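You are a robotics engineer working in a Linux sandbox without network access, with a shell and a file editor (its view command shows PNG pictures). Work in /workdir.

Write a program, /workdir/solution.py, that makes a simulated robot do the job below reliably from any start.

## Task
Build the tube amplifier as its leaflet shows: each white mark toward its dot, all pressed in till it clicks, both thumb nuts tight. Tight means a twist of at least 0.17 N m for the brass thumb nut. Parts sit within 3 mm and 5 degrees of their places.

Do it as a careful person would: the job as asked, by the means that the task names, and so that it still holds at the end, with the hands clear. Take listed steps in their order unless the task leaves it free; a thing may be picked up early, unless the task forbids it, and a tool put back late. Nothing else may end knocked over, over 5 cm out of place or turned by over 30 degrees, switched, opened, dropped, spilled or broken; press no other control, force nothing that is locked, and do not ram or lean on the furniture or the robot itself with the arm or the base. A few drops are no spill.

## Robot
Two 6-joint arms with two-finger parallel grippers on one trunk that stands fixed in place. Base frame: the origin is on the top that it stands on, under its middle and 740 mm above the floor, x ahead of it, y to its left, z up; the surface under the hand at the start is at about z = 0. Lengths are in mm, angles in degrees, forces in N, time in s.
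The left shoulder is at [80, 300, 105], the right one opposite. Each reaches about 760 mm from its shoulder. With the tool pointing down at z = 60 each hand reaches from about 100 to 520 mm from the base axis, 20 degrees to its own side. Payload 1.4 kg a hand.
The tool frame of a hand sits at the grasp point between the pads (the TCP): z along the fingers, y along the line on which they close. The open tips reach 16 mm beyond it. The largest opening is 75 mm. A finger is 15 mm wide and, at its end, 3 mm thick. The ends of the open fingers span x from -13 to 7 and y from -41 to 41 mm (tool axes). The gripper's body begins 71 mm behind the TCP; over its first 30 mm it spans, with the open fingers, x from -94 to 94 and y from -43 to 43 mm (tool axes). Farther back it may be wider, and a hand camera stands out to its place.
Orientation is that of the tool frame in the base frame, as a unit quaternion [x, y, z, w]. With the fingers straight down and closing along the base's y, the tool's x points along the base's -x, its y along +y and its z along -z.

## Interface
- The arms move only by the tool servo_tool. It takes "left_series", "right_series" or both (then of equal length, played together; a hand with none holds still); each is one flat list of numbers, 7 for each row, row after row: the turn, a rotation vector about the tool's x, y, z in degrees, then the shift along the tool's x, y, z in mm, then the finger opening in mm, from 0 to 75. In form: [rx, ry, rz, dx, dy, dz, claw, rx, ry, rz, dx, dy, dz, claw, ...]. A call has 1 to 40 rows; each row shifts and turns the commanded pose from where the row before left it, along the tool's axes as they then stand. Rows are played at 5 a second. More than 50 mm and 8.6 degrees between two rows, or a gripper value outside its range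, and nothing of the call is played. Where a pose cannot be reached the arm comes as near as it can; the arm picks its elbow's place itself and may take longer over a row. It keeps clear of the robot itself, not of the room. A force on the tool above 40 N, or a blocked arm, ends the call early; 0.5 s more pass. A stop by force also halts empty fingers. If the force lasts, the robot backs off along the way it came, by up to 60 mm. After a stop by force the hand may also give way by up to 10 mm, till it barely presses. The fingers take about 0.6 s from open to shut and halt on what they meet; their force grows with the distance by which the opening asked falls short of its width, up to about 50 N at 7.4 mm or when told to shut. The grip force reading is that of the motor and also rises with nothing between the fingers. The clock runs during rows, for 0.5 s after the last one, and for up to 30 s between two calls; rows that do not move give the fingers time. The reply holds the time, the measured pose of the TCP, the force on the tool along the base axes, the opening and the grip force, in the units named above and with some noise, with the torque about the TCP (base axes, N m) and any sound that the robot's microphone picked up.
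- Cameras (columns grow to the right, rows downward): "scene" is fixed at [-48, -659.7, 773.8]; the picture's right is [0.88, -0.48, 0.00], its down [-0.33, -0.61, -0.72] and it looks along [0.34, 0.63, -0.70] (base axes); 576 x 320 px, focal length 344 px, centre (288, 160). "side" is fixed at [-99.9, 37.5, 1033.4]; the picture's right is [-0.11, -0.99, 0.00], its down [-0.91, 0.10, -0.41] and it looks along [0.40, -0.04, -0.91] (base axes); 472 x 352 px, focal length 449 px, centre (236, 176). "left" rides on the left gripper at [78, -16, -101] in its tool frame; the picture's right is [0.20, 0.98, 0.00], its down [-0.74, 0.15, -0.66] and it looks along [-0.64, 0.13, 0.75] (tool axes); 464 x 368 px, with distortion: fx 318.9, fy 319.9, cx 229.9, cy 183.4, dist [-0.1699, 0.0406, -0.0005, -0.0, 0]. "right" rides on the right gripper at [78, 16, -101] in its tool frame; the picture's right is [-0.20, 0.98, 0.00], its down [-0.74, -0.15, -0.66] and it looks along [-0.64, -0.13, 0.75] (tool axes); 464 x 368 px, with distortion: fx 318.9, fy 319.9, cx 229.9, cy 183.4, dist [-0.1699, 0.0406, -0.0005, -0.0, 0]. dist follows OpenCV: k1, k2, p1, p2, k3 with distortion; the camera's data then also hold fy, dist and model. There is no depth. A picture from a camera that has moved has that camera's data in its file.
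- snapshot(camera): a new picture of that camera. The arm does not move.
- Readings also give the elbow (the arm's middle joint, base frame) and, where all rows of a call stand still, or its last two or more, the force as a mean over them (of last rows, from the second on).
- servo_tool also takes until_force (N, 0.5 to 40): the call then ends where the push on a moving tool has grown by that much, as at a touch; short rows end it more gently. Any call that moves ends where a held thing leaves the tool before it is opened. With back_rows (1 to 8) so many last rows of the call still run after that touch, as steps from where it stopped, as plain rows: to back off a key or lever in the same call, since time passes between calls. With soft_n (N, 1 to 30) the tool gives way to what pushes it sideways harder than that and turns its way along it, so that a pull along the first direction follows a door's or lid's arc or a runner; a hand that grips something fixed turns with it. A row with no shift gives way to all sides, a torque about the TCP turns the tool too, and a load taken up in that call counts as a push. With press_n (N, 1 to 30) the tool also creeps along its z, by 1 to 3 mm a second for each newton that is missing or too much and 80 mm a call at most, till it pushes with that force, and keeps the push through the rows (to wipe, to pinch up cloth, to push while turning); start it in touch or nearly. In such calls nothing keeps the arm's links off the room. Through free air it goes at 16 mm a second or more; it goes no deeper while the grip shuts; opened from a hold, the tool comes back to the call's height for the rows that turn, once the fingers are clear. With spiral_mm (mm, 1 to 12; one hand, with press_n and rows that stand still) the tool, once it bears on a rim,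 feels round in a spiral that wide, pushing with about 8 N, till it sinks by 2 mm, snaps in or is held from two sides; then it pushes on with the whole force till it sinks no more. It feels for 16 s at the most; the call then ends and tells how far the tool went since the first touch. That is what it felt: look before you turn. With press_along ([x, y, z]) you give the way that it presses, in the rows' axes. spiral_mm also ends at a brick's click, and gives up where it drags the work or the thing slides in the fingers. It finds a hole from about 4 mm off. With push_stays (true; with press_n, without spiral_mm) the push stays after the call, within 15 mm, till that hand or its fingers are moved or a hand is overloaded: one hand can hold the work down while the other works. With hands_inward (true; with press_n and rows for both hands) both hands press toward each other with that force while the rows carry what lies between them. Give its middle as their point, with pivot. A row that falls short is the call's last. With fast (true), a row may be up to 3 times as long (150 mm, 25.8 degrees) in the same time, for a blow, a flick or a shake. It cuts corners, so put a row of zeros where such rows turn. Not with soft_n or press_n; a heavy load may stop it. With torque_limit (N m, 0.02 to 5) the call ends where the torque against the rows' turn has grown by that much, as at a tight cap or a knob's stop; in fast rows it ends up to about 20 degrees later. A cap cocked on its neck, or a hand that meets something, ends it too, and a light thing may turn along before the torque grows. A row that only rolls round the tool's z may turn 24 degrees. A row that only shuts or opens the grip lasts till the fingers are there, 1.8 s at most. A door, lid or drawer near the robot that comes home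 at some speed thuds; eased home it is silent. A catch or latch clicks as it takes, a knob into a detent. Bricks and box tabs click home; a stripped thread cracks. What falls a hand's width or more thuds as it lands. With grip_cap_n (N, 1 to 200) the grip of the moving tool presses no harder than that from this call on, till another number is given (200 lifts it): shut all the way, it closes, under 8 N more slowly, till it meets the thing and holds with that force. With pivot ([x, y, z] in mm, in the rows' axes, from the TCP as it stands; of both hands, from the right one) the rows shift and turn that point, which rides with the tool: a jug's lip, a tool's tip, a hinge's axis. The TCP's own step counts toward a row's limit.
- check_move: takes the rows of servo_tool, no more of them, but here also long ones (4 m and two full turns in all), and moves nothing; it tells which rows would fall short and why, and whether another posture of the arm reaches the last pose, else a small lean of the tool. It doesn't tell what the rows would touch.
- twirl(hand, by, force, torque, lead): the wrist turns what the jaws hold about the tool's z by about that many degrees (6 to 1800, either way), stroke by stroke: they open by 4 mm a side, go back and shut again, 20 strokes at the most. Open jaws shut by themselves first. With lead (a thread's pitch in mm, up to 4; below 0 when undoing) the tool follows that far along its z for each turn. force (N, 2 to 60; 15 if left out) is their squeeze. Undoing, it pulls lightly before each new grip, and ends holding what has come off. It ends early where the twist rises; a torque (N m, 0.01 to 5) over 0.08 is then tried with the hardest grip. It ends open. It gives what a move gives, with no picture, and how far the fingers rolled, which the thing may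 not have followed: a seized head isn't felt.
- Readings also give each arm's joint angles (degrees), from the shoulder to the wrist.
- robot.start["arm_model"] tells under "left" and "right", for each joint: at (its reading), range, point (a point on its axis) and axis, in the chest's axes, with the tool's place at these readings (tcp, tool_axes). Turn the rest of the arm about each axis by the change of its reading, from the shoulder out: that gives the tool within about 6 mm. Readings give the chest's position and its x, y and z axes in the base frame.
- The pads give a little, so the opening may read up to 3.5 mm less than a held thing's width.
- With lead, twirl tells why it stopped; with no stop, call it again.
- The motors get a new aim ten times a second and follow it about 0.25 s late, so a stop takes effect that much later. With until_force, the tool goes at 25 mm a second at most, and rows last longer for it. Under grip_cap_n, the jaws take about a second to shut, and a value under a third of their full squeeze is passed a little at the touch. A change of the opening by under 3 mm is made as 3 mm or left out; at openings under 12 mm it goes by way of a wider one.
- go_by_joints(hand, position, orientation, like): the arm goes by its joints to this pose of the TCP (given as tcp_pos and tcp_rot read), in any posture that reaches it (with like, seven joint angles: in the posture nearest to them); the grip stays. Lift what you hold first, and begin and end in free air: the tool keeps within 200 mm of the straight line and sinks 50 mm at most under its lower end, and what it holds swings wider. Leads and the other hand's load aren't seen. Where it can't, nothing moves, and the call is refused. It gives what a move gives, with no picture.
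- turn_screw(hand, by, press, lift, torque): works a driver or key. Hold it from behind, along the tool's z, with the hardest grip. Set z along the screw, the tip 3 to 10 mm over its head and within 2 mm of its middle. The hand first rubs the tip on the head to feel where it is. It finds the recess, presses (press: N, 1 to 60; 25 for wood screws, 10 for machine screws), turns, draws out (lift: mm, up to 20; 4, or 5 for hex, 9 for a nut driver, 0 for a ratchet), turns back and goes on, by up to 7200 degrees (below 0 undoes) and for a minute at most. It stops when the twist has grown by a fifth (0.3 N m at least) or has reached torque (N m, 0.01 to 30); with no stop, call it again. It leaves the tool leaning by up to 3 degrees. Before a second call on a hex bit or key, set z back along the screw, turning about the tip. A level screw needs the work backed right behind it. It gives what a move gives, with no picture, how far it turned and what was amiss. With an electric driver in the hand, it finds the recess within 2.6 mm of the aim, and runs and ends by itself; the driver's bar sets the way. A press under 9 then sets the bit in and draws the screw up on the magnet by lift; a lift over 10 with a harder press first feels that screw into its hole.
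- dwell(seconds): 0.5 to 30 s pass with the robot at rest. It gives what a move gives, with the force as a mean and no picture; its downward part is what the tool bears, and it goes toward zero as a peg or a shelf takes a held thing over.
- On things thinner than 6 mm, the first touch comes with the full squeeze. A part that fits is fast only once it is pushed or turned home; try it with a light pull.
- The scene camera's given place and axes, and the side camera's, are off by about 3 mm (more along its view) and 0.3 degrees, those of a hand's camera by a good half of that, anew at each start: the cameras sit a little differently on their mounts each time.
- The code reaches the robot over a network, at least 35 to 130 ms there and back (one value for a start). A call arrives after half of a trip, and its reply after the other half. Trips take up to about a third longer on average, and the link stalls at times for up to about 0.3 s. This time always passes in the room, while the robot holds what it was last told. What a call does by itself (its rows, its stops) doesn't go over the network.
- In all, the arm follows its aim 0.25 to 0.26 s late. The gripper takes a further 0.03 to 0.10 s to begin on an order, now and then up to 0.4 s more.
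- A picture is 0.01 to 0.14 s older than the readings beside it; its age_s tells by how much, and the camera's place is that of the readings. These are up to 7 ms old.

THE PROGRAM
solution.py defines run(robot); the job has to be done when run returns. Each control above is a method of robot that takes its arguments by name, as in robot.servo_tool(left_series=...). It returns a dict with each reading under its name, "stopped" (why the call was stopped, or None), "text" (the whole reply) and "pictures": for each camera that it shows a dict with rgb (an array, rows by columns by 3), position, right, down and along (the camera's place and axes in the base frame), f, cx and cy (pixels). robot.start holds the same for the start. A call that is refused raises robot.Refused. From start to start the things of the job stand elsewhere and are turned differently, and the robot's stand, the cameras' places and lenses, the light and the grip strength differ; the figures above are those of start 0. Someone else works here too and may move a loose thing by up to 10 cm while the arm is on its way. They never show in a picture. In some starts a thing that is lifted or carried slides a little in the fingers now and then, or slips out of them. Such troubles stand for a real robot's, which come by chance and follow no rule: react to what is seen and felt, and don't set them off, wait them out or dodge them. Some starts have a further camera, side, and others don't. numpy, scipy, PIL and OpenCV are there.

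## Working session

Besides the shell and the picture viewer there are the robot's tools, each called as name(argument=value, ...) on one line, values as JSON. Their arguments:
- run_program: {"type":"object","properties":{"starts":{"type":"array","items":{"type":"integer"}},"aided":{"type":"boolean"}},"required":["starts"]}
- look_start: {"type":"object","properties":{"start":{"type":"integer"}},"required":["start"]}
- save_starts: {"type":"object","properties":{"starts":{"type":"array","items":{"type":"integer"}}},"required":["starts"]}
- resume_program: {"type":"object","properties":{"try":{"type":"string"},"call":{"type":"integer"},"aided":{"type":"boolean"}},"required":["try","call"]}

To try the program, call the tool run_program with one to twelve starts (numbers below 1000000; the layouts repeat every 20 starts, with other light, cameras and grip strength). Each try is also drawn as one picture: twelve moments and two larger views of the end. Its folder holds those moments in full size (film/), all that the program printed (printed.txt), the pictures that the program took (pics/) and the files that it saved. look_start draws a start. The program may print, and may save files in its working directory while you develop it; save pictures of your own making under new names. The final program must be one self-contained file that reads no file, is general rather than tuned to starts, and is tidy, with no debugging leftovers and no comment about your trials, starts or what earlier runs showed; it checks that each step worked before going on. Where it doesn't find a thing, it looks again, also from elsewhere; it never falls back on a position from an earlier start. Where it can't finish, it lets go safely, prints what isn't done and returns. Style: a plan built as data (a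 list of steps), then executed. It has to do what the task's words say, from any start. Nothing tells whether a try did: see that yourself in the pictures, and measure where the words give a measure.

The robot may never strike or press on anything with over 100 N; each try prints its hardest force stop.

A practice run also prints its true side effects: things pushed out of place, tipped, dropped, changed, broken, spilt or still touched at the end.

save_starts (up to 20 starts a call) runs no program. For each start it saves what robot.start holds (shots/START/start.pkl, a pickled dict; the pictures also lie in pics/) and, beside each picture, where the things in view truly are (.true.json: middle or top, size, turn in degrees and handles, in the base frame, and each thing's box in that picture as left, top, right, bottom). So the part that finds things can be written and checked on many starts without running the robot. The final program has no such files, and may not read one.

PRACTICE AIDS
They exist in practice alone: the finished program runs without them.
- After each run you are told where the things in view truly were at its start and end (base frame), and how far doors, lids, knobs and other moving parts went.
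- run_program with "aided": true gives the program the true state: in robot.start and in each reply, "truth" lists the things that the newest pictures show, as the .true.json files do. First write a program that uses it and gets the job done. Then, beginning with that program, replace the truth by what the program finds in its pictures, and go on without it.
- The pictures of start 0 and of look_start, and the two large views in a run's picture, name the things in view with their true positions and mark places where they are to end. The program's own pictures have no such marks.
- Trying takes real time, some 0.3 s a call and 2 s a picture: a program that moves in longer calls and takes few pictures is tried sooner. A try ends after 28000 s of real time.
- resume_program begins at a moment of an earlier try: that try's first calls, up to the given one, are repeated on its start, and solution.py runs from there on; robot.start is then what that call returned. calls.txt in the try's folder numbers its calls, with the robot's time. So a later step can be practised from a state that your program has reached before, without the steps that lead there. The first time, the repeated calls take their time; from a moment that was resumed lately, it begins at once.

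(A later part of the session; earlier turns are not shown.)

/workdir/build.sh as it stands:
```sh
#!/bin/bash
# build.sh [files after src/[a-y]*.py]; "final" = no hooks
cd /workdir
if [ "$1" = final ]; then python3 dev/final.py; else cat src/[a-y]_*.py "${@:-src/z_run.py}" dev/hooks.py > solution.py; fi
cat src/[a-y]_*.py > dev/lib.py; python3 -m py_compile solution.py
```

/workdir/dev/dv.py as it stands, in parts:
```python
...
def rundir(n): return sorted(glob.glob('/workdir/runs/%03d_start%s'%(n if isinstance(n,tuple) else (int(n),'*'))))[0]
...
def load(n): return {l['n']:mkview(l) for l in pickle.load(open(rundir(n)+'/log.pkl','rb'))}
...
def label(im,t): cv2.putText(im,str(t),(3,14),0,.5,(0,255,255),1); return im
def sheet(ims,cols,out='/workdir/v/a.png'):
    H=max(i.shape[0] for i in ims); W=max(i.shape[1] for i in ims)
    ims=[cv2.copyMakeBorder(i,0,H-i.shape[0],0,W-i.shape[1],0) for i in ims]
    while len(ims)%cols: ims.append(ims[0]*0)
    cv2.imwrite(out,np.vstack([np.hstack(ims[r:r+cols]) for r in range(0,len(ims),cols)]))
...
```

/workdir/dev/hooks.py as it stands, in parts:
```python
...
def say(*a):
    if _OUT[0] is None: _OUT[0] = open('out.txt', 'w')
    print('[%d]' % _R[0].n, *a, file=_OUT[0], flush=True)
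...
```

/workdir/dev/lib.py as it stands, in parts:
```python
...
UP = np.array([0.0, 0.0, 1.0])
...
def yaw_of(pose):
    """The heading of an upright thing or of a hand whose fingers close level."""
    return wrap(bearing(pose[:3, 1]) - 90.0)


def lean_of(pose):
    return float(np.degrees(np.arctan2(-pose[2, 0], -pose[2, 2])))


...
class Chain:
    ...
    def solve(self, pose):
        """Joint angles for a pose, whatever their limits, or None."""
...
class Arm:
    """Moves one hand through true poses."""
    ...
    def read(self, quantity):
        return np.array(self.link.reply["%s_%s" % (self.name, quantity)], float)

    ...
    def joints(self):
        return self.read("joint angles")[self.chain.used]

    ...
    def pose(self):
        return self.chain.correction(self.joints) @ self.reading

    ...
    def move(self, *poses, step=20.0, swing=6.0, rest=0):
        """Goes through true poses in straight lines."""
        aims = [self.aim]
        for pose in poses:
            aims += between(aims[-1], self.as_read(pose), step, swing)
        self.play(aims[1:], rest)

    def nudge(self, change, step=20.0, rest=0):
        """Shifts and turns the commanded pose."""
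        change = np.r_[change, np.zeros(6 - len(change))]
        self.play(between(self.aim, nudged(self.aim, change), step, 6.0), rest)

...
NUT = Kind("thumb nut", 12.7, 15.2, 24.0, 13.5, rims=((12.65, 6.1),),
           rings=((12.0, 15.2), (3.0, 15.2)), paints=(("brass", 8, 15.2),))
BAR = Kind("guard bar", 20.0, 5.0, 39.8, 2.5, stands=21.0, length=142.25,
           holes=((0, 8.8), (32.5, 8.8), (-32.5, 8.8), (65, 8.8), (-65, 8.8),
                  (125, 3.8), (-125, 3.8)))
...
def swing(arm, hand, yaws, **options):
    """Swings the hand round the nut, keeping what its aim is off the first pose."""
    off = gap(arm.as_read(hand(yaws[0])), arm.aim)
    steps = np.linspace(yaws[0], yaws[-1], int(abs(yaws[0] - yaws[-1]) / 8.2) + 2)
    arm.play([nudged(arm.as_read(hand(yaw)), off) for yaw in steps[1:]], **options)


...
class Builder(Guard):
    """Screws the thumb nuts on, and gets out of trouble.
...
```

View /workdir/v/a.png

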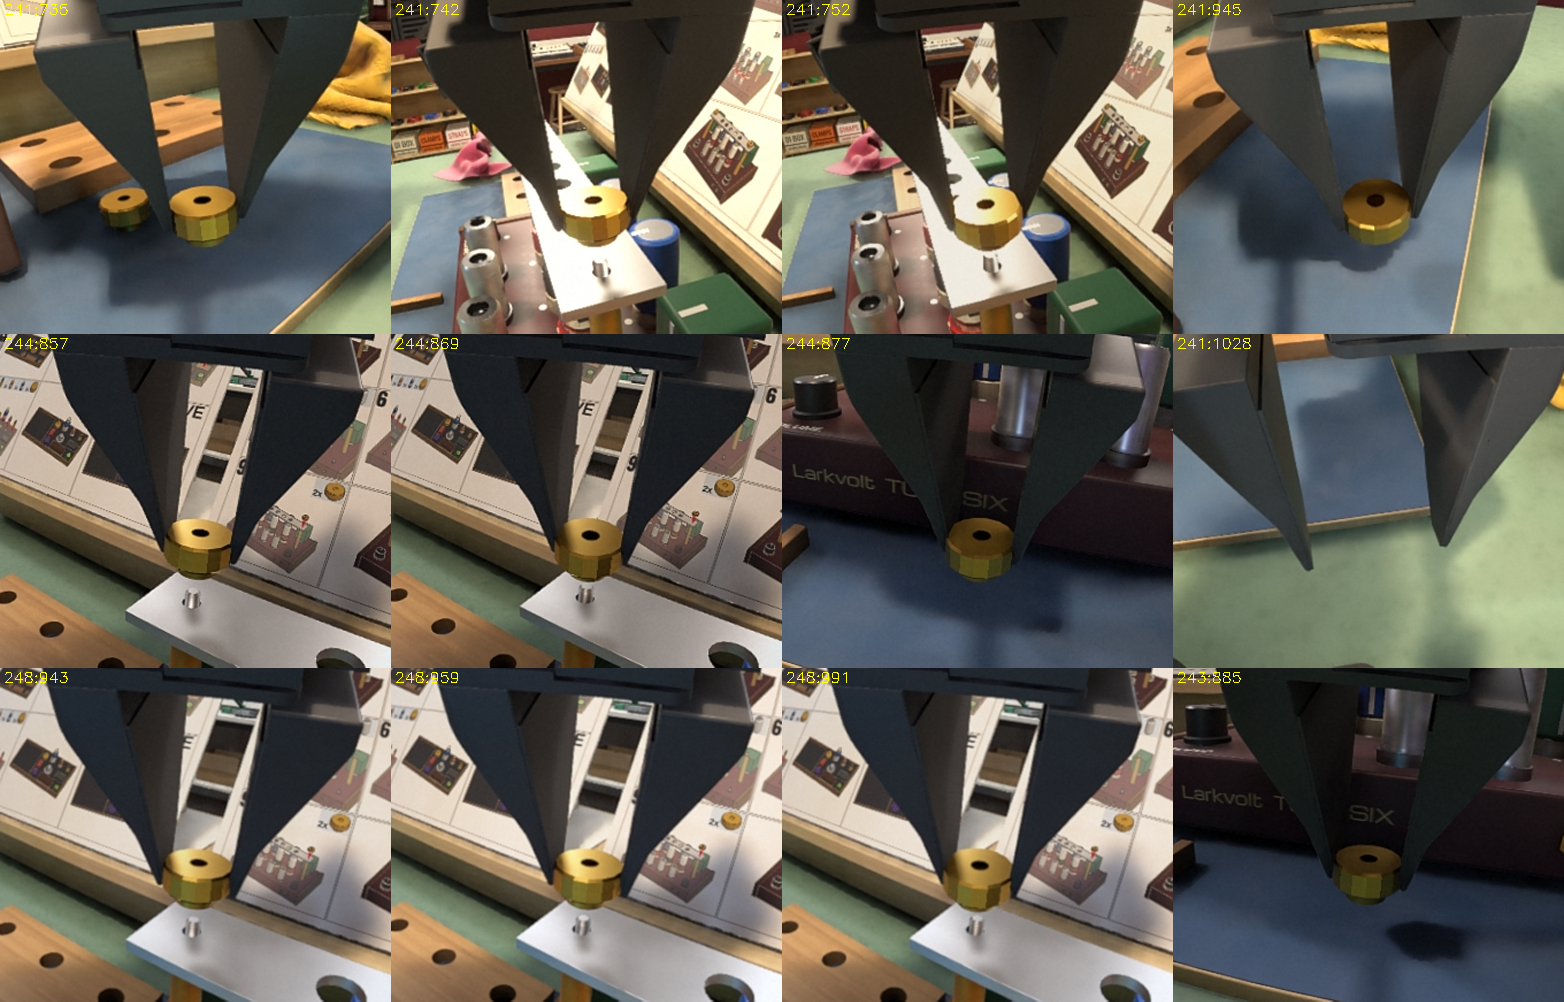

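```bash
cd /workdir; grep -h "TROUBLE" runs/042_*/out.txt runs/039_start{22,23,29,33,35,36,37,38,39}/out.txt runs/046_start8002/out.txt | cut -c1-130 | grep -v FORCED | head -30; ./p <<'E'
def im(st,n,h):
    f=rundir((47,st))+'/pics/%03d_%s.png'%(n,h); a=np.ascontiguousarray(cv2.imread(f)[::-1,::-1]); hsv=cv2.cvtColor(a,cv2.COLOR_BGR2HSV)
    m=((hsv[...,0]>14)&(hsv[...,0]<30)&(hsv[...,1]>150)).astype(np.uint8); n_,l,s,c=cv2.connectedComponentsWithStats(m); ok=[i for i in range(1,n_) if 150<s[i,4]<1600 and max(s[i,2:4])<60]
    c=c[min(ok,key=lambda i:np.linalg.norm(c[i]-(232,230)))] if ok else (232,200); k=3.2
    return label(cv2.warpAffine(a,np.array([[k,0,150-k*c[0]],[0,k,150-k*c[1]]]),(300,300),flags=cv2.INTER_CUBIC),'%d:%d'%(st,n))
sheet([im(241,n,'right') for n in (949,951,953,957,1002,1004,1007,1030)]+[im(243,n,'left') for n in (888,890)],5)
E
```

```text
[539] TROUBLE fit the right shield the shield is not where it was
[371] TROUBLE fit the middle small tube the small tube is not where it was
[795] TROUBLE fit the left thumb nut the thumb nut is not where it was
[420] TROUBLE fit the left shield the shield is not where it was
[705] TROUBLE fit the right thumb nut stopped in row 1 (right hand): the held thing left the tool; the commanded pose is now the m
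[626] TROUBLE fit the left knob the knob is not where it was
[77] TROUBLE fit the left transformer the left hand finds no free way
[566] TROUBLE fit the right shield the shield is not where it was
[671] TROUBLE fit the right thumb nut a place is out of the right arm's reach
[673] TROUBLE fit the right thumb nut a place is out of the right arm's reach
[675] TROUBLE fit the right thumb nut a place is out of the right arm's reach
[677] TROUBLE fit the right thumb nut a place is out of the right arm's reach
[679] TROUBLE fit the right thumb nut a place is out of the right arm's reach
[681] TROUBLE fit the right thumb nut a place is out of the right arm's reach
[198] TROUBLE fit the left capacitor the chassis is not where it was
[597] TROUBLE fit the left knob the knob is not where it was
[1010] TROUBLE fit the right thumb nut stopped in row 8 (right hand): the held thing left the tool; the commanded pose is now the 
[1024] TROUBLE fit the right thumb nut there is no way to hold the fallen thumb nut
[1032] TROUBLE fit the right thumb nut there is no way to hold the fallen thumb nut
[1040] TROUBLE fit the right thumb nut there is no way to hold the fallen thumb nut
[1048] TROUBLE fit the right thumb nut the fallen thumb nut is not where it was
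[1062] TROUBLE fit the right thumb nut the fallen thumb nut is not where it was
[1117] TROUBLE fit the right thumb nut the fallen thumb nut is not where it was
[1129] TROUBLE fit the right thumb nut the fallen thumb nut is not where it was
```

View /workdir/v/a.png

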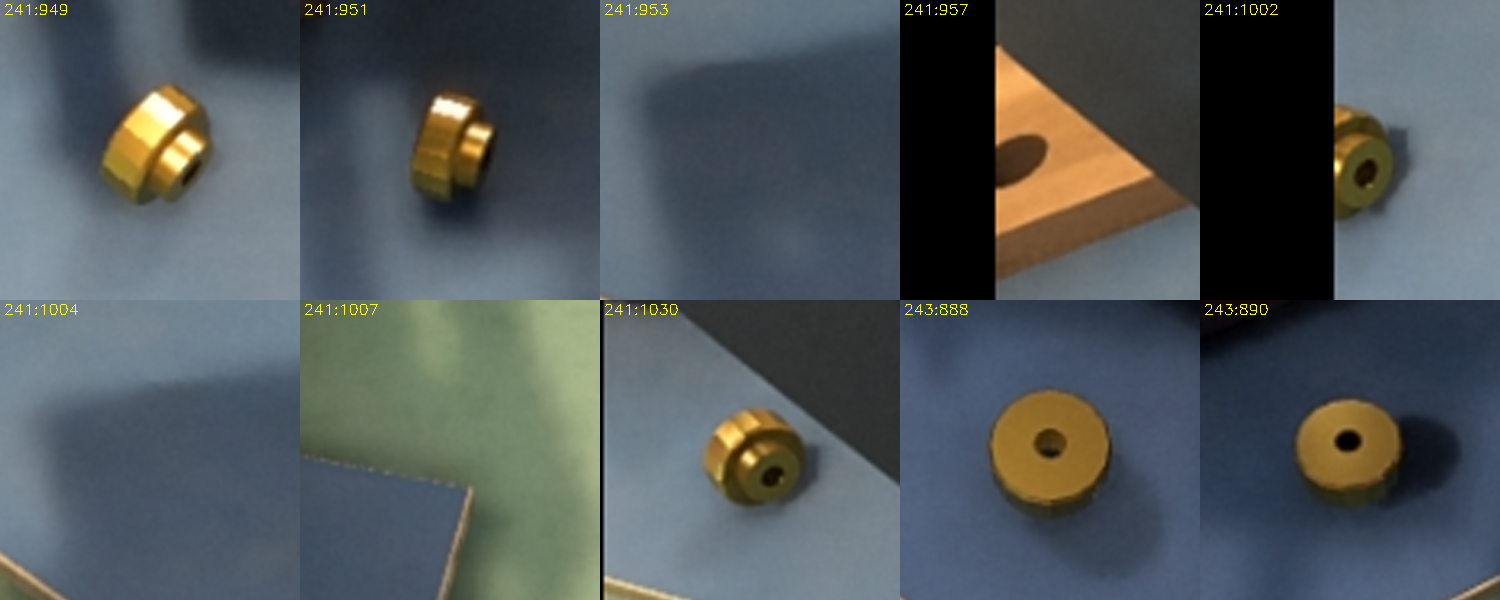

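```bash
cd /workdir; ./p <<'E'
def im(st,n,h='right'):
    f=rundir((47,st))+'/pics/%03d_%s.png'%(n,h); a=np.ascontiguousarray(cv2.imread(f)[::-1,::-1]); return label(cv2.resize(a,None,fx=.8,fy=.8),'%d:%d'%(st,n))
sheet([im(241,n) for n in (949,951,953,955,957,959,963,965,967,969,971,1002)],4)
E
```

```text
(no output)
```

View /workdir/v/a.png

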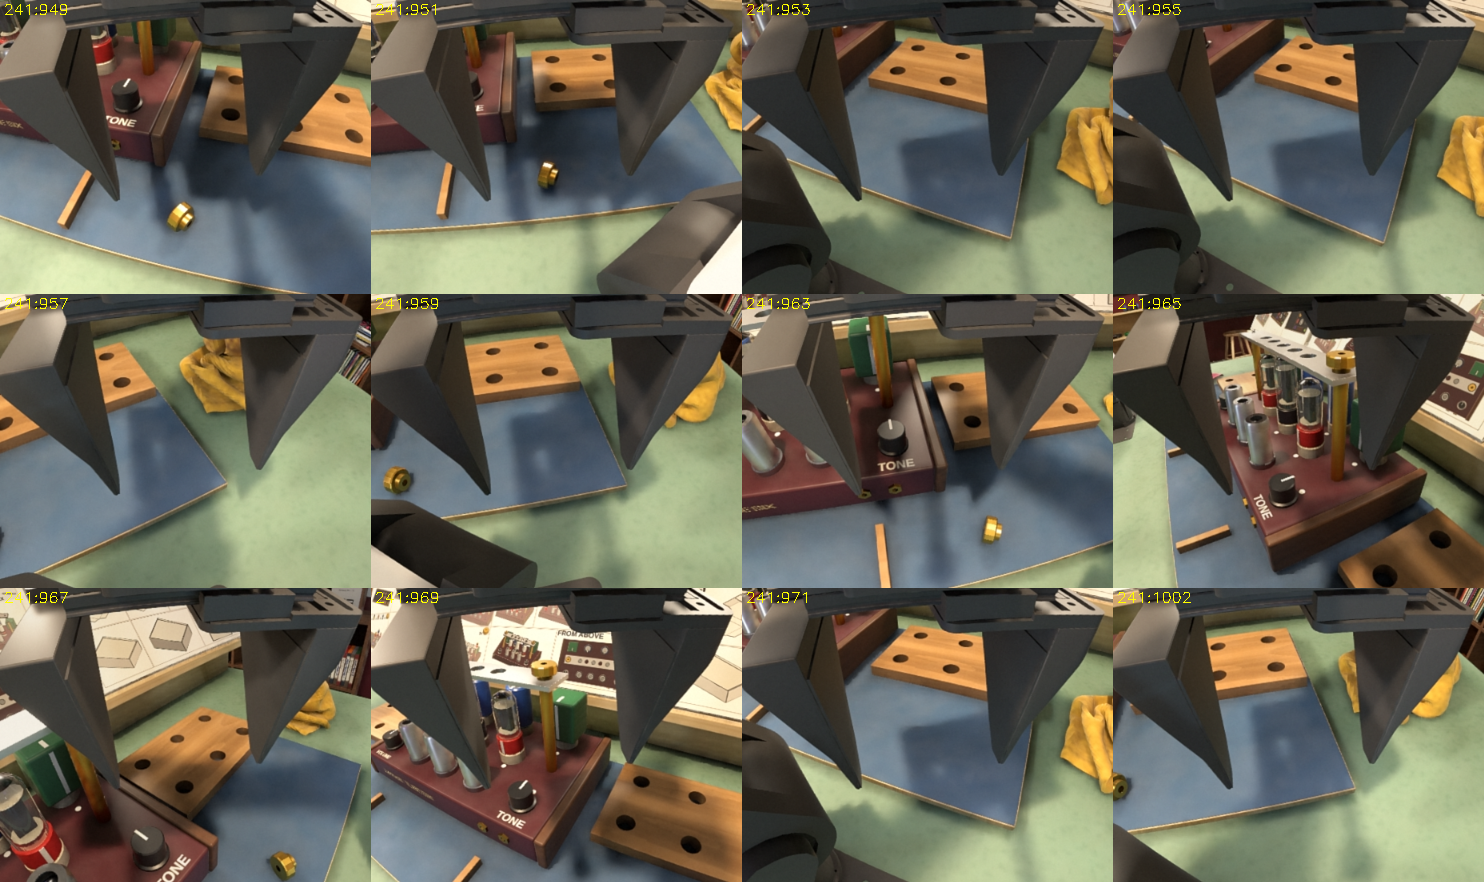

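```bash
cd /workdir; python3 - <<'E'
s=open('src/z_run.py').read()
s+='''

PLAN = [p for p in PLAN if not p.slot or p.slot.kind in (BAR, NUT)]
def _tighten(s, arm, nut, slot): say('RESULT started', slot)
Builder.tighten = _tighten
def _fit_nut(s, slot):
    try: _fn(s, slot)
    except Trouble as t:
        if 'come down' not in str(t): raise
_fn = Builder.fit_nut
PLAN = [replace(p, action=_fit_nut) if p.slot and p.slot.kind is NUT else p for p in PLAN]
_gives = Arm.gives; _N = {}
def _j(s, tag):
    say('  J', tag, 'read', s.joints[3].round(1), 'aim', s.chain.solve(s.aim)[3].round(1), 'true', s.chain.solve(s.pose)[3].round(1), 'lean', round(lean_of(s.pose), 1), 'yaw', round(yaw_of(s.pose)), 'z', s.pose[2, 3].round(1))
_settle = Arm.settle
def _settle2(s, *a):
    if _sys._getframe(1).f_code.co_name != 'start_nut': return _settle(s, *a)
    _j(s, 'moved'); _settle(s, *a); _j(s, 'settled')
Arm.settle = _settle2
def _gives2(s):
    L = _sys._getframe(1).f_locals; r = _gives(s)
    if 'yaws' not in L: return r
    k = _N[s.name] = _N.get(s.name, 0) + 1
    say('TRY', s.name, k, (L['x'], L['y']), 'loose' if r else 'caught', L['yaws'][0], L['yaws'][-1])
    if r or k >= 4: return r
    s.nudge(UP * -9, step=4); swing(s, lambda yaw: L['hand'](yaw, 6), L['yaws'][::-1])
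    if not _gives(s): say('still caught'); return False
    s.move(L['hand'](L['yaws'][0], 16), step=4); swing(s, lambda yaw: L['hand'](yaw, 16), L['yaws'])
    return True
Arm.gives = _gives2
'''
open('dev/x_nut.py','w').write(s)
E
./build.sh dev/x_nut.py
```

```text
(no output)
```

run_program(starts=[241,244,248,243,103,118], aided=true)

```text
start 241: the program ran to its end; ended at 382 s after 242 calls; force stops 0; side effects: none; picture: runs/048_start241/film.png
truly, at the start (base frame, mm): amplifier chassis middle [355.0, -30.0, 97.0], turned -90.0 degrees; guard bar middle [203.0, -30.0, 24.0], turned -90.0 degrees; output transformer middle [420.0, 348.0, 47.0], turned -73.0 degrees; can capacitor middle [420.0, 273.0, 49.0], turned -87.0 degrees; red-based power tube middle [420.0, 198.0, 58.0], turned -101.0 degrees; control knob middle [265.0, 348.0, 20.0], turned -115.0 degrees; output transformer middle [420.0, -333.0, 47.0], turned -68.0 degrees; can capacitor middle [420.0, -408.0, 49.0], turned -82.0 degrees; red-based power tube middle [420.0, -258.0, 58.0], turned -96.0 degrees; control knob middle [265.0, -408.0, 20.0], turned -110.0 degrees; black-based rectifier tube middle [345.0, -258.0, 64.0], turned -63.0 degrees; small tube middle [345.0, 198.0, 37.0], turned -77.0 degrees; tube shield middle [265.0, 273.0, 36.0], turned -91.0 degrees; small tube middle [345.0, 273.0, 37.0], turned -105.0 degrees; tube shield middle [265.0, -333.0, 36.0], turned -119.0 degrees; small tube middle [345.0, -333.0, 37.0], turned -72.0 degrees
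truly, at the end (base frame, mm): amplifier chassis middle [355.0, -30.0, 97.0], turned -90.0 degrees; guard bar middle [358.0, -30.0, 177.0], turned -90.0 degrees; output transformer middle [420.0, 348.0, 47.0], turned -73.0 degrees; can capacitor middle [420.0, 273.0, 49.0], turned -87.0 degrees; red-based power tube middle [420.0, 198.0, 58.0], turned -101.0 degrees; control knob middle [265.0, 348.0, 20.0], turned -115.0 degrees; output transformer middle [420.0, -333.0, 47.0], turned -68.0 degrees; can capacitor middle [420.0, -408.0, 49.0], turned -82.0 degrees; red-based power tube middle [420.0, -258.0, 58.0], turned -96.0 degrees; control knob middle [265.0, -408.0, 20.0], turned -110.0 degrees; black-based rectifier tube middle [345.0, -258.0, 64.0], turned -63.0 degrees; small tube middle [345.0, 198.0, 37.0], turned -77.0 degrees; tube shield middle [265.0, 273.0, 36.0], turned -91.0 degrees; small tube middle [345.0, 273.0, 37.0], turned -105.0 degrees; tube shield middle [265.0, -333.0, 36.0], turned -119.0 degrees; small tube middle [345.0, -333.0, 37.0], turned -72.0 degrees

start 244: the program ran to its end; ended at 527 s after 344 calls; force stops 0; side effects: none; picture: runs/048_start244/film.png
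truly, at the start (base frame, mm): amplifier chassis middle [350.0, -27.0, 97.0], turned -89.0 degrees; guard bar middle [198.0, -29.0, 24.0], turned -89.0 degrees; output transformer middle [409.0, 352.0, 47.0], turned -72.0 degrees; can capacitor middle [411.0, 277.0, 49.0], turned -86.0 degrees; red-based power tube middle [412.0, 202.0, 58.0], turned -100.0 degrees; control knob middle [254.0, 350.0, 20.0], turned -114.0 degrees; output transformer middle [420.0, -329.0, 47.0], turned -67.0 degrees; can capacitor middle [421.0, -404.0, 49.0], turned -81.0 degrees; red-based power tube middle [418.0, -254.0, 58.0], turned -95.0 degrees; control knob middle [266.0, -406.0, 20.0], turned -109.0 degrees; black-based rectifier tube middle [343.0, -255.0, 64.0], turned -62.0 degrees; small tube middle [337.0, 201.0, 37.0], turned -76.0 degrees; tube shield middle [256.0, 275.0, 36.0], turned -90.0 degrees; small tube middle [336.0, 276.0, 37.0], turned -104.0 degrees; tube shield middle [265.0, -331.0, 36.0], turned -118.0 degrees; small tube middle [345.0, -330.0, 37.0], turned -71.0 degrees
truly, at the end (base frame, mm): amplifier chassis middle [351.0, -26.0, 97.0], turned -89.0 degrees; guard bar middle [353.0, -26.0, 177.0], turned -89.0 degrees; output transformer middle [409.0, 352.0, 47.0], turned -72.0 degrees; can capacitor middle [411.0, 277.0, 49.0], turned -86.0 degrees; red-based power tube middle [412.0, 202.0, 58.0], turned -100.0 degrees; control knob middle [254.0, 350.0, 20.0], turned -114.0 degrees; output transformer middle [420.0, -329.0, 47.0], turned -67.0 degrees; can capacitor middle [421.0, -404.0, 49.0], turned -81.0 degrees; red-based power tube middle [418.0, -254.0, 58.0], turned -95.0 degrees; control knob middle [266.0, -406.0, 20.0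], turned -109.0 degrees; black-based rectifier tube middle [343.0, -255.0, 64.0], turned -62.0 degrees; small tube middle [337.0, 201.0, 37.0], turned -76.0 degrees; tube shield middle [256.0, 275.0, 36.0], turned -90.0 degrees; small tube middle [336.0, 276.0, 37.0], turned -104.0 degrees; tube shield middle [265.0, -331.0, 36.0], turned -118.0 degrees; small tube middle [345.0, -330.0, 37.0], turned -71.0 degrees
fit the guard bar: left hand out of reach, approached as far as the arm can: row 16 (row 16: the arm would meet the other arm; short by 11.0 mm and 4.0 degrees)
fit the left thumb nut: the thumb nut is not where it was

start 248: the program ran to its end; ended at 435 s after 270 calls; force stops 0; side effects: none; picture: runs/048_start248/film.png
truly, at the start (base frame, mm): amplifier chassis middle [355.0, -30.0, 97.0], turned -90.0 degrees; guard bar middle [203.0, -30.0, 24.0], turned -90.0 degrees; output transformer middle [420.0, 348.0, 47.0], turned -73.0 degrees; can capacitor middle [420.0, 273.0, 49.0], turned -87.0 degrees; red-based power tube middle [420.0, 198.0, 58.0], turned -101.0 degrees; control knob middle [265.0, 348.0, 20.0], turned -115.0 degrees; output transformer middle [420.0, -333.0, 47.0], turned -68.0 degrees; can capacitor middle [420.0, -408.0, 49.0], turned -82.0 degrees; red-based power tube middle [420.0, -258.0, 58.0], turned -96.0 degrees; control knob middle [265.0, -408.0, 20.0], turned -110.0 degrees; black-based rectifier tube middle [345.0, -258.0, 64.0], turned -63.0 degrees; small tube middle [345.0, 198.0, 37.0], turned -77.0 degrees; tube shield middle [265.0, 273.0, 36.0], turned -91.0 degrees; small tube middle [345.0, 273.0, 37.0], turned -105.0 degrees; tube shield middle [265.0, -333.0,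 36.0], turned -119.0 degrees; small tube middle [345.0, -333.0, 37.0], turned -72.0 degrees
truly, at the end (base frame, mm): amplifier chassis middle [356.0, -30.0, 97.0], turned -90.0 degrees; guard bar middle [358.0, -30.0, 177.0], turned -90.0 degrees; output transformer middle [420.0, 348.0, 47.0], turned -73.0 degrees; can capacitor middle [420.0, 273.0, 49.0], turned -87.0 degrees; red-based power tube middle [420.0, 198.0, 58.0], turned -101.0 degrees; control knob middle [265.0, 348.0, 20.0], turned -115.0 degrees; output transformer middle [420.0, -333.0, 47.0], turned -68.0 degrees; can capacitor middle [420.0, -408.0, 49.0], turned -82.0 degrees; red-based power tube middle [420.0, -258.0, 58.0], turned -96.0 degrees; control knob middle [265.0, -408.0, 20.0], turned -110.0 degrees; black-based rectifier tube middle [345.0, -258.0, 64.0], turned -63.0 degrees; small tube middle [345.0, 198.0, 37.0], turned -77.0 degrees; tube shield middle [265.0, 273.0, 36.0], turned -91.0 degrees; small tube middle [345.0, 273.0, 37.0], turned -105.0 degrees; tube shield middle [265.0, -333.0, 36.0], turned -119.0 degrees; small tube middle [345.0, -333.0, 37.0], turned -72.0 degrees
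fit the left thumb nut: left hand out of reach, approached as far as the arm can: row 2 (row 2: joint 4 at its end (1 is at the shoulder); short by 3.0 mm and 3.0 degrees)
fit the left thumb nut: left hand out of reach, approached as far as the arm can: row 2 (row 2: joint 4 at its end (1 is at the shoulder); short by 4.0 mm and 0.0 degrees)
fit the left thumb nut: left hand out of reach, approached as far as the arm can: row 2 (row 2: joint 4 at its end (1 is at the shoulder); short by 5.0 mm and 0.0 degrees)
fit the left thumb nut: left hand out of reach, approached as far as the arm can: row 2 (row 2: joint 4 at its end (1 is at the shoulder); short by 5.0 mm and 0.0 degrees)
fit the left thumb nut: left hand out of reach, approached as far as the arm can: row 2 (row 2: joint 4 at its end (1 is at the shoulder); short by 4.0 mm and 0.0 degrees)
fit the left thumb nut: left hand out of reach, approached as far as the arm can: row 3 (row 3: joint 4 at its end (1 is at the shoulder); short by 5.0 mm and 0.0 degrees)

start 243: the program ran to its end; ended at 1547 s after 741 calls; force stops 0; side effects: none; picture: runs/048_start243/film.png
truly, at the start (base frame, mm): amplifier chassis middle [349.0, -38.0, 97.0], turned -89.0 degrees; guard bar middle [197.0, -39.0, 24.0], turned -89.0 degrees; output transformer middle [410.0, 341.0, 47.0], turned -72.0 degrees; can capacitor middle [411.0, 266.0, 49.0], turned -86.0 degrees; red-based power tube middle [412.0, 191.0, 58.0], turned -100.0 degrees; control knob middle [256.0, 339.0, 20.0], turned -114.0 degrees; output transformer middle [417.0, -340.0, 47.0], turned -67.0 degrees; can capacitor middle [418.0, -415.0, 49.0], turned -81.0 degrees; red-based power tube middle [416.0, -265.0, 58.0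], turned -95.0 degrees; control knob middle [263.0, -417.0, 20.0], turned -109.0 degrees; black-based rectifier tube middle [341.0, -266.0, 64.0], turned -62.0 degrees; small tube middle [337.0, 190.0, 37.0], turned -76.0 degrees; tube shield middle [256.0, 264.0, 36.0], turned -90.0 degrees; small tube middle [336.0, 265.0, 37.0], turned -104.0 degrees; tube shield middle [262.0, -342.0, 36.0], turned -118.0 degrees; small tube middle [342.0, -341.0, 37.0], turned -71.0 degrees
truly, at the end (base frame, mm): amplifier chassis middle [349.0, -38.0, 97.0], turned -89.0 degrees; guard bar middle [352.0, -37.0, 177.0], turned -89.0 degrees; output transformer middle [411.0, 341.0, 47.0], turned -72.0 degrees; can capacitor middle [411.0, 266.0, 49.0], turned -86.0 degrees; red-based power tube middle [412.0, 191.0, 58.0], turned -100.0 degrees; control knob middle [256.0, 339.0, 20.0], turned -114.0 degrees; output transformer middle [417.0, -340.0, 47.0], turned -67.0 degrees; can capacitor middle [418.0, -415.0, 49.0], turned -81.0 degrees; red-based power tube middle [416.0, -265.0, 58.0], turned -95.0 degrees; control knob middle [263.0, -417.0, 20.0], turned -109.0 degrees; black-based rectifier tube middle [341.0, -266.0, 64.0], turned -62.0 degrees; small tube middle [337.0, 190.0, 37.0], turned -76.0 degrees; tube shield middle [256.0, 264.0, 36.0], turned -90.0 degrees; small tube middle [336.0, 265.0, 37.0], turned -104.0 degrees; tube shield middle [262.0, -342.0, 36.0], turned -118.0 degrees; small tube middle [342.0, -341.0, 37.0], turned -71.0 degrees
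fit the right thumb nut: stopped in row 4 (right hand): the held thing left the tool; the commanded pose is now the measured one
fit the right thumb nut: right hand out of reach, approached as far as the arm can: row 1 (row 1: joint 4 at its end (1 is at the shoulder); short by 4.0 mm and 1.0 degrees)
fit the right thumb nut: right hand out of reach, approached as far as the arm can: row 2 (row 2: joint 4 at its end (1 is at the shoulder); short by 4.0 mm and 0.0 degrees)
fit the right thumb nut: right hand out of reach, approached as far as the arm can: row 2 (row 2: joint 4 at its end (1 is at the shoulder); short by 5.0 mm and 0.0 degrees)
fit the right thumb nut: right hand out of reach, approached as far as the arm can: row 2 (row 2: joint 4 at its end (1 is at the shoulder); short by 4.0 mm and 0.0 degrees)
fit the right thumb nut: right hand out of reach, approached as far as the arm can: row 2 (row 2: joint 4 at its end (1 is at the shoulder); short by 4.0 mm and 0.0 degrees)
fit the left thumb nut: stopped in row 6 (right hand): the held thing left the tool; the commanded pose is now the measured one
fit the left thumb nut: the thumb nut is not where it was
fit the left thumb nut: the thumb nut is not where it was
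fit the left thumb nut: the fallen thumb nut is not where it was
fit the left thumb nut: the fallen thumb nut is not where it was
fit the left thumb nut: the fallen thumb nut is not where it was
fit the left thumb nut: the thumb nut is not where it was
fit the left thumb nut: the fallen thumb nut is not where it was
not done: fit the left thumb nut

start 103: the program ran to its end; ended at 528 s after 354 calls; force stops 0; side effects: none; picture: runs/048_start103/film.png
truly, at the start (base frame, mm): amplifier chassis middle [349.0, -38.0, 97.0], turned -89.0 degrees; guard bar middle [197.0, -39.0, 24.0], turned -89.0 degrees; output transformer middle [411.0, 341.0, 47.0], turned -72.0 degrees; can capacitor middle [411.0, 266.0, 49.0], turned -86.0 degrees; red-based power tube middle [412.0, 191.0, 58.0], turned -100.0 degrees; control knob middle [256.0, 339.0, 20.0], turned -114.0 degrees; output transformer middle [417.0, -340.0, 47.0], turned -67.0 degrees; can capacitor middle [418.0, -415.0, 49.0], turned -81.0 degrees; red-based power tube middle [416.0, -265.0, 58.0], turned -95.0 degrees; control knob middle [263.0, -417.0, 20.0], turned -109.0 degrees; black-based rectifier tube middle [341.0, -266.0, 64.0], turned -62.0 degrees; small tube middle [337.0, 190.0, 37.0], turned -76.0 degrees; tube shield middle [256.0, 264.0, 36.0], turned -90.0 degrees; small tube middle [336.0, 265.0, 37.0], turned -104.0 degrees; tube shield middle [262.0, -342.0, 36.0], turned -118.0 degrees; small tube middle [342.0, -341.0, 37.0], turned -71.0 degrees
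truly, at the end (base frame, mm): amplifier chassis middle [350.0, -37.0, 97.0], turned -90.0 degrees; guard bar middle [352.0, -38.0, 177.0], turned -90.0 degrees; output transformer middle [411.0, 341.0, 47.0], turned -72.0 degrees; can capacitor middle [411.0, 266.0, 49.0], turned -86.0 degrees; red-based power tube middle [412.0, 191.0, 58.0], turned -100.0 degrees; control knob middle [256.0, 339.0, 20.0], turned -114.0 degrees; output transformer middle [417.0, -340.0, 47.0], turned -67.0 degrees; can capacitor middle [418.0, -415.0, 49.0], turned -81.0 degrees; red-based power tube middle [416.0, -265.0, 58.0], turned -95.0 degrees; control knob middle [263.0, -417.0, 20.0], turned -109.0 degrees; black-based rectifier tube middle [341.0, -266.0, 64.0], turned -62.0 degrees; small tube middle [337.0, 190.0, 37.0], turned -76.0 degrees; tube shield middle [256.0, 264.0, 36.0], turned -90.0 degrees; small tube middle [336.0, 265.0, 37.0], turned -104.0 degrees; tube shield middle [262.0, -342.0, 36.0], turned -118.0 degrees; small tube middle [342.0, -341.0, 37.0], turned -71.0 degrees
fit the right thumb nut: right hand out of reach, approached as far as the arm can: row 1 (row 1: joint 4 at its end (1 is at the shoulder); short by 3.0 mm and 1.0 degrees)
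fit the right thumb nut: right hand out of reach, approached as far as the arm can: row 2 (row 2: joint 4 at its end (1 is at the shoulder); short by 5.0 mm and 0.0 degrees)
fit the right thumb nut: right hand out of reach, approached as far as the arm can: row 2 (row 2: joint 4 at its end (1 is at the shoulder); short by 5.0 mm and 0.0 degrees)
fit the right thumb nut: right hand out of reach, approached as far as the arm can: row 2 (row 2: joint 4 at its end (1 is at the shoulder); short by 4.0 mm and 0.0 degrees)
fit the right thumb nut: right hand out of reach, approached as far as the arm can: row 2 (row 2: joint 4 at its end (1 is at the shoulder); short by 4.0 mm and 0.0 degrees)

start 118: the program ran to its end; ended at 431 s after 264 calls; force stops 0; side effects: none; picture: runs/048_start118/film.png
truly, at the start (base frame, mm): amplifier chassis middle [355.0, -30.0, 97.0], turned -90.0 degrees; guard bar middle [203.0, -30.0, 24.0], turned -90.0 degrees; output transformer middle [420.0, 348.0, 47.0], turned -73.0 degrees; can capacitor middle [420.0, 273.0, 49.0], turned -87.0 degrees; red-based power tube middle [420.0, 198.0, 58.0], turned -101.0 degrees; control knob middle [265.0, 348.0, 20.0], turned -115.0 degrees; output transformer middle [420.0, -333.0, 47.0], turned -68.0 degrees; can capacitor middle [420.0, -408.0, 49.0], turned -82.0 degrees; red-based power tube middle [420.0, -258.0, 58.0], turned -96.0 degrees; control knob middle [265.0, -408.0, 20.0], turned -110.0 degrees; black-based rectifier tube middle [345.0, -258.0, 64.0], turned -63.0 degrees; small tube middle [345.0, 198.0, 37.0], turned -77.0 degrees; tube shield middle [265.0, 273.0, 36.0], turned -91.0 degrees; small tube middle [345.0, 273.0, 37.0], turned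 -105.0 degrees; tube shield middle [265.0, -333.0, 36.0], turned -119.0 degrees; small tube middle [345.0, -333.0, 37.0], turned -72.0 degrees
truly, at the end (base frame, mm): amplifier chassis middle [355.0, -31.0, 97.0], turned -90.0 degrees; guard bar middle [357.0, -31.0, 177.0], turned -90.0 degrees; output transformer middle [420.0, 348.0, 47.0], turned -73.0 degrees; can capacitor middle [420.0, 273.0, 49.0], turned -87.0 degrees; red-based power tube middle [420.0, 198.0, 58.0], turned -101.0 degrees; control knob middle [265.0, 348.0, 20.0], turned -115.0 degrees; output transformer middle [420.0, -333.0, 47.0], turned -68.0 degrees; can capacitor middle [420.0, -408.0, 49.0], turned -82.0 degrees; red-based power tube middle [420.0, -258.0, 58.0], turned -96.0 degrees; control knob middle [265.0, -408.0, 20.0], turned -110.0 degrees; black-based rectifier tube middle [345.0, -258.0, 64.0], turned -63.0 degrees; small tube middle [345.0, 198.0, 37.0], turned -77.0 degrees; tube shield middle [265.0, 273.0, 36.0], turned -91.0 degrees; small tube middle [345.0, 273.0, 37.0], turned -105.0 degrees; tube shield middle [265.0, -333.0, 36.0], turned -119.0 degrees; small tube middle [345.0, -333.0, 37.0], turned -72.0 degrees
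```

```bash
cd /workdir; for s in 241 244 248 243 103 118; do echo "$s: $(grep -E 'TRY|still' runs/048_start$s/out.txt | awk '{printf "%s%s%s%s:%s ", substr($3,1,1),$4,$5,$6,$7}')"; done; d=runs/048_start103; n=$(grep -n "TROUBLE" $d/out.txt | head -1 | cut -d: -f1); sed -n "$((n-36)),$((n+8))p" $d/out.txt | grep -v "== state" | cut -c1-135
```

```text
241: r1(0,0):caught c: l1(0,0):caught l2(0,0):caught l3(1.5,0):loose l4(-1.5,0):caught 
244: r1(0,0):loose r2(0,0):loose r3(1.5,0):loose r4(-1.5,0):caught l1(0,0):loose l2(0,0):caught l3(1.5,0):caught l4(-1.5,0):loose l5(0,1.3):loose l6(0,-1.3):caught 
248: r1(0,0):caught c: l1(0,0):caught l2(0,0):loose l3(0,0):caught c: 
243: r1(0,0):loose r2(0,0):loose r3(1.5,0):loose r4(-1.5,0):loose r5(0,0):caught 
103: r1(0,0):loose r2(0,0):caught r3(0,0):caught r4(1.5,0):caught l1(0,0):caught l2(0,0):caught l3(1.5,0):caught l4(-1.5,0):caught 
118: r1(0,0):loose r2(0,0):caught r3(1.5,0):loose r4(-1.5,0):caught l1(0,0):caught l2(0,0):caught c: 
[88]   down 11.0 [ 0.9  0.1 11.3  0.8  0.  -0.2  0.4  0.6  8.3  0.5 -0.1 -0. ] [ 2.4 -3.   1.6] [5.5 2.1 3.9]
[89]   down 9.0 [-0.2 -0.7  8.1  0.8  0.1 -0.5 -0.   0.8  4.9  0.5  0.1 -0.2] [ 3.3 -2.2  3.1] [1.4 1.7 0.3]
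[90]   down 7.0 [ 0.4 -0.3  5.2  0.8  0.3 -0.5 -0.8  0.9  2.2  0.5  0.1 -0.2] [ 2.1 -2.3  1.9] [3.6 1.6 2.3]
[91]   down 5.0 [-0.  -0.7  3.8  0.8  0.4 -0.6 -0.6  0.2  0.9  0.5  0.2 -0.3] [ 1.3 -1.2  0.1] [ 0.3  0.7 -0.9]
[92]   down 3.0 [ 0.5 -1.2  2.6  0.7  0.1 -0.4  0.2 -0.2  0.4  0.5  0.  -0.2] [ 1.3 -1.1  1.4] [-4.2 -0.4 -4.8]
[93]   down 1.0 [ 0.6 -1.8  0.9  0.4  0.  -0.5  0.1 -0.5  0.1  0.4 -0.1 -0.1] [ 4.2 -1.9  2.5] [2.8 0.9 1. ]
[94]   down -1.0 [ 0.6 -1.2  0.4  0.2 -0.1 -0.4  0.3 -0.7 -0.1  0.4 -0.2 -0.1] [ 3.1 -1.5  2.6] [2.2 1.  2.6]
[95]   down -3.0 [ 0.7 -1.3  0.   0.1 -0.3 -0.3  0.3 -0.3 -0.3  0.5 -0.3 -0.1] [ 2.5 -1.2  4.7] [0.9 0.7 4.8]
[96]   end left 96 101 0.85 [ 0.  -0.  -0.1 -0.   0.   0.1]
[97]   end right 97 96 0.82 [ 0.1  0.2  0.2 -0.4  0.   0.1]
[100]   end left 100 87 0.88 [ 0.8 -1.7  0.6  0.  -0.1 -0.4]
[101]   end right 101 85 0.82 [ 0.1  1.4  0.5  0.1 -0.1 -0. ]
[101] thumb nut right 29.2 yaw -20 -30 lean 28 [ 261.5 -267.1    8.9]
[104]   seen 104 0.86
[106]   seen 106 0.95
[110]   at [-1.   0.6  0.9 -0.   0.  -0. ] [ 1.  -0.2 -0.1 -0.  -0.  -0.1]
[113]   held 113 1.0 [ 0.3 -0.1  0.2 -0.   0.   0. ]
[115]   held 115 0.87 [ 0.3 -0.1  0.2  0.   0.2 -0. ]
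[115]   end right 115 128 0.97 [ 0.2  0.9  0.8 -0.1 -0.1  0. ]
[116]   J moved read 83.4 aim 83.8 true 82.3 lean 27.9 yaw 80 z 216.8
[117]   J settled read 83.7 aim 84.0 true 82.6 lean 28.1 yaw 81 z 217.2
[118]   held 118 0.93 [ 0.3 -0.1  0.2  0.1  0.1 -0. ]
[118]   end right 118 93 0.85 [ 0.1  0.2  0.3  0.  -0.1 -0. ]
[119]   J moved read 82.6 aim 82.4 true 81.7 lean 27.9 yaw 81 z 210.4
[122]   J settled read 82.3 aim 82.2 true 81.3 lean 28.1 yaw 81 z 210.9
[123]   down 6.4 [-0.1 -0.2  7.3 -0.1  0.2 -0. ] [0.4 0.7 0.9]
[124]   down 3.9 [-0.2 -0.2  7.1  0.  -0.5 -0. ] [1.3 0.7 2.1]
[125]   down 1.4 [-0.1  0.1  6.8  0.1 -0.6 -0. ] [1.4 0.5 1.7]
[128]   pulled 8.4 [-1.1 -1.1 -1.9]
[128] TRY right 1 (0, 0) loose 80 -30
[131]   SLID [-1.  -0.5  3.   0.1 -6.6 -0. ]
[131]   held 131 0.86 [0. 0. 0. 0. 0. 0.]
[131]   end right 131 91 0.83 [ 0.3 -0.3 -0.2  0.  -0.1  0.1]
[132]   J moved read 87.5 aim 88.8 true 86.4 lean 21.6 yaw 80 z 217.3
[133] TROUBLE fit the right thumb nut right hand out of reach, approached as far as the arm can: row 1 (row 1: joint 4 at its end (1 is
[136] TROUBLE fit the right thumb nut right hand out of reach, approached as far as the arm can: row 2 (row 2: joint 4 at its end (1 is
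[139] TROUBLE fit the right thumb nut right hand out of reach, approached as far as the arm can: row 2 (row 2: joint 4 at its end (1 is
[142] TROUBLE fit the right thumb nut right hand out of reach, approached as far as the arm can: row 2 (row 2: joint 4 at its end (1 is
[145] TROUBLE fit the right thumb nut right hand out of reach, approached as far as the arm can: row 2 (row 2: joint 4 at its end (1 is
```

```bash
cd /workdir; ./p <<'E'
import re
for st in (241,244,248,243,103,118):
    L=open(rundir((48,st))+'/out.txt').read().split('\n'); V=load((48,st))
    for i,l in enumerate(L):
        if ' TRY ' in l:
            j=max(k for k in range(i) if '  down' in L[k]); z=[L[k].split('[')[2].split(']')[0].split()[:3] for k in (j-1,j)]
            h=next((L[k] for k in range(i+1,min(i+5,len(L))) if 'held' in L[k] or 'SLID' in L[k]),'')
            n=max(m for m in V if m<int(l[1:].split(']')[0])); T=V[n].truth or []
            nut=[t for t in T if 'nut' in t['name'] and t['centre'][2]>150]
            print(st,' '.join(l.split()[2:7]),z[1],L[i-1].split()[2],h[7:].strip()[:48],[(t['centre'],t['tilt']) for t in nut][:1])
print([ (t['name'],t['centre']) for t in T][:16])
E
```

```text
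241 right 1 (0, 0) caught ['-0.4', '-0.3', '5.7'] 0.8  []
241 left 1 (0, 0) caught ['-0.3', '-0.5', '7.6'] 0.9 held 184 0.92 [ 1.2 -0.3  0.8 -0.   1.1  0. ] []
241 left 2 (0, 0) caught ['0.2', '-0.', '5.8'] 0.6 held 207 1.0 [ 1.5 -0.1  0.9 -0.   1.   0. ] []
241 left 3 (1.5, 0) loose ['-1.1', '0.1', '7.6'] 2.6 SLID [ 1.1  0.1  3.1 -0.  -6.7  0. ] []
241 left 4 (-1.5, 0) caught ['0.6', '-0.1', '4.9'] 1.0  []
244 right 1 (0, 0) loose ['0.', '0.2', '6.6'] 8.2 held 130 0.72 [ 0.4  0.2  0.3  0.   0.3 -0. ] []
244 right 2 (0, 0) loose ['0.9', '0.', '6.6'] 8.1 held 144 0.75 [ 0.4  0.2  0.3  0.   0.6 -0. ] []
244 right 3 (1.5, 0) loose ['1.5', '-0.9', '6.3'] 8.7 held 160 0.65 [ 0.4  0.2  0.3 -0.   0.8  0. ] []
244 right 4 (-1.5, 0) caught ['-0.3', '0.4', '6.8'] 0.6  []
244 left 1 (0, 0) loose ['0.1', '-0.6', '7.2'] 7.9 SLID [ 4.9  0.1  0.9  0.  11.8 -0. ] []
244 left 2 (0, 0) caught ['0.9', '-0.8', '6.2'] 0.3 held 264 0.75 [ 1.3  0.1  0.7 -0.1 -0.1  0.1] []
244 left 3 (1.5, 0) caught ['-0.9', '0.3', '5.2'] 0.6 SLID [ 1.2  0.4  2.2 -0.  -1.5  0. ] []
244 left 4 (-1.5, 0) loose ['0.4', '0.8', '5.2'] 6.6 held 306 0.87 [ 0.1  0.1 -0.  -0.1  0.6  0.1] []
244 left 5 (0, 1.3) loose ['-0.3', '-0.4', '5.3'] 7.3 held 324 0.8 [ 0.1  0.  -0.  -0.1  0.6  0.1] []
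244 left 6 (0, -1.3) caught ['0.8', '0.3', '4.8'] 0.6  []
248 right 1 (0, 0) caught ['-0.7', '0.1', '6.'] 0.8  []
248 left 1 (0, 0) caught ['0.6', '-0.2', '7.1'] 0.5 held 188 0.85 [ 0.3 -0.   0.2 -0.1  0.5  0.1] []
248 left 2 (0, 0) loose ['0.7', '-0.', '7.'] 7.7 SLID [ -2.4   0.8   4.9  -0.1 -19.6  -0. ] []
248 left 3 (0, 0) caught ['-1.', '-0.9', '6.5'] 1.0  []
243 right 1 (0, 0) loose ['-0.2', '1.1', '6.4'] 7.5 held 143 0.76 [ 0.2  0.3  0.2  0.   0.1 -0. ] []
243 right 2 (0, 0) loose ['0.2', '-0.4', '6.9'] 7.1 held 160 0.9 [ 0.2  0.3  0.2  0.   0.1 -0. ] []
243 right 3 (1.5, 0) loose ['-0.1', '0.4', '6.9'] 7.5 held 177 0.9 [ 0.2  0.3  0.2  0.   0.3 -0. ] []
243 right 4 (-1.5, 0) loose ['-0.4', '1.', '7.6'] 7.7 SLID [ 0.2 -0.2  3.2  0.1 -6.6 -0. ] []
243 right 5 (0, 0) caught ['-1.3', '-0.6', '5.'] 1.0  []
103 right 1 (0, 0) loose ['-0.1', '0.1', '6.8'] 8.4 SLID [-1.  -0.5  3.   0.1 -6.6 -0. ] []
103 right 2 (0, 0) caught ['0.', '-0.3', '5.7'] 0.8 held 195 0.87 [ 0.7 -0.2  0.4  0.1 -0.3 -0. ] []
103 right 3 (0, 0) caught ['-0.1', '-0.5', '5.7'] 1.0 held 216 0.9 [ 1.3 -0.2  0.8  0.1 -0.3 -0. ] []
103 right 4 (1.5, 0) caught ['-1.5', '0.4', '5.5'] 1.0  []
103 left 1 (0, 0) caught ['-0.5', '0.5', '6.5'] 1.1 held 289 1.0 [ 1.5 -0.1  0.9 -0.  -0.1  0. ] []
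103 left 2 (0, 0) caught ['-0.2', '0.', '6.2'] 1.4 SLID [ 1.3  0.   2.1 -0.  -0.2  0. ] []
103 left 3 (1.5, 0) caught ['0.4', '1.3', '5.3'] 1.0 held 333 0.89 [ 0.2 -0.   0.2 -0.1 -0.6  0. ] []
103 left 4 (-1.5, 0) caught ['1.5', '-1.3', '5.4'] 0.8  []
118 right 1 (0, 0) loose ['0.8', '0.7', '7.1'] 8.2 held 131 0.65 [ 0.6 -0.8  0.3 -0.   2.5  0.2] []
118 right 2 (0, 0) caught ['-0.3', '-1.2', '5.3'] 1.0 held 154 0.48 [ 0.4 -0.5  0.2 -0.1  1.4  0.2] []
118 right 3 (1.5, 0) loose ['0.7', '0.8', '7.1'] 8.2 SLID [-1.4 -0.8  2.5 -0.  -7.8  0. ] []
118 right 4 (-1.5, 0) caught ['2.8', '-0.', '6.3'] 0.9  []
118 left 1 (0, 0) caught ['0.5', '0.2', '7.2'] 0.6 held 243 0.97 [ 1.7  0.8  0.9 -0.   0.5  0. ] []
118 left 2 (0, 0) caught ['0.9', '1.7', '5.5'] 0.9  []
[('amplifier chassis', [355.0, -31.0, 97.0]), ('guard bar', [357.0, -32.0, 177.0]), ('output transformer', [420.0, 348.0, 47.0]), ('can capacitor', [420.0, 273.0, 49.0]), ('red-based power tube', [420.0, 198.0, 58.0]), ('control knob', [265.0, 348.0, 20.0]), ('output transformer', [420.0, -333.0, 47.0]), ('can capacitor', [420.0, -408.0, 49.0]), ('red-based power tube', [420.0, -258.0, 58.0]), ('control knob', [265.0, -408.0, 20.0]), ('black-based rectifier tube', [345.0, -258.0, 64.0]), ('small tube', [345.0, 198.0, 37.0]), ('tube shield', [265.0, 273.0, 36.0]), ('small tube', [345.0, 273.0, 37.0]), ('tube shield', [265.0, -333.0, 36.0]), ('small tube', [345.0, -333.0, 37.0])]
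```

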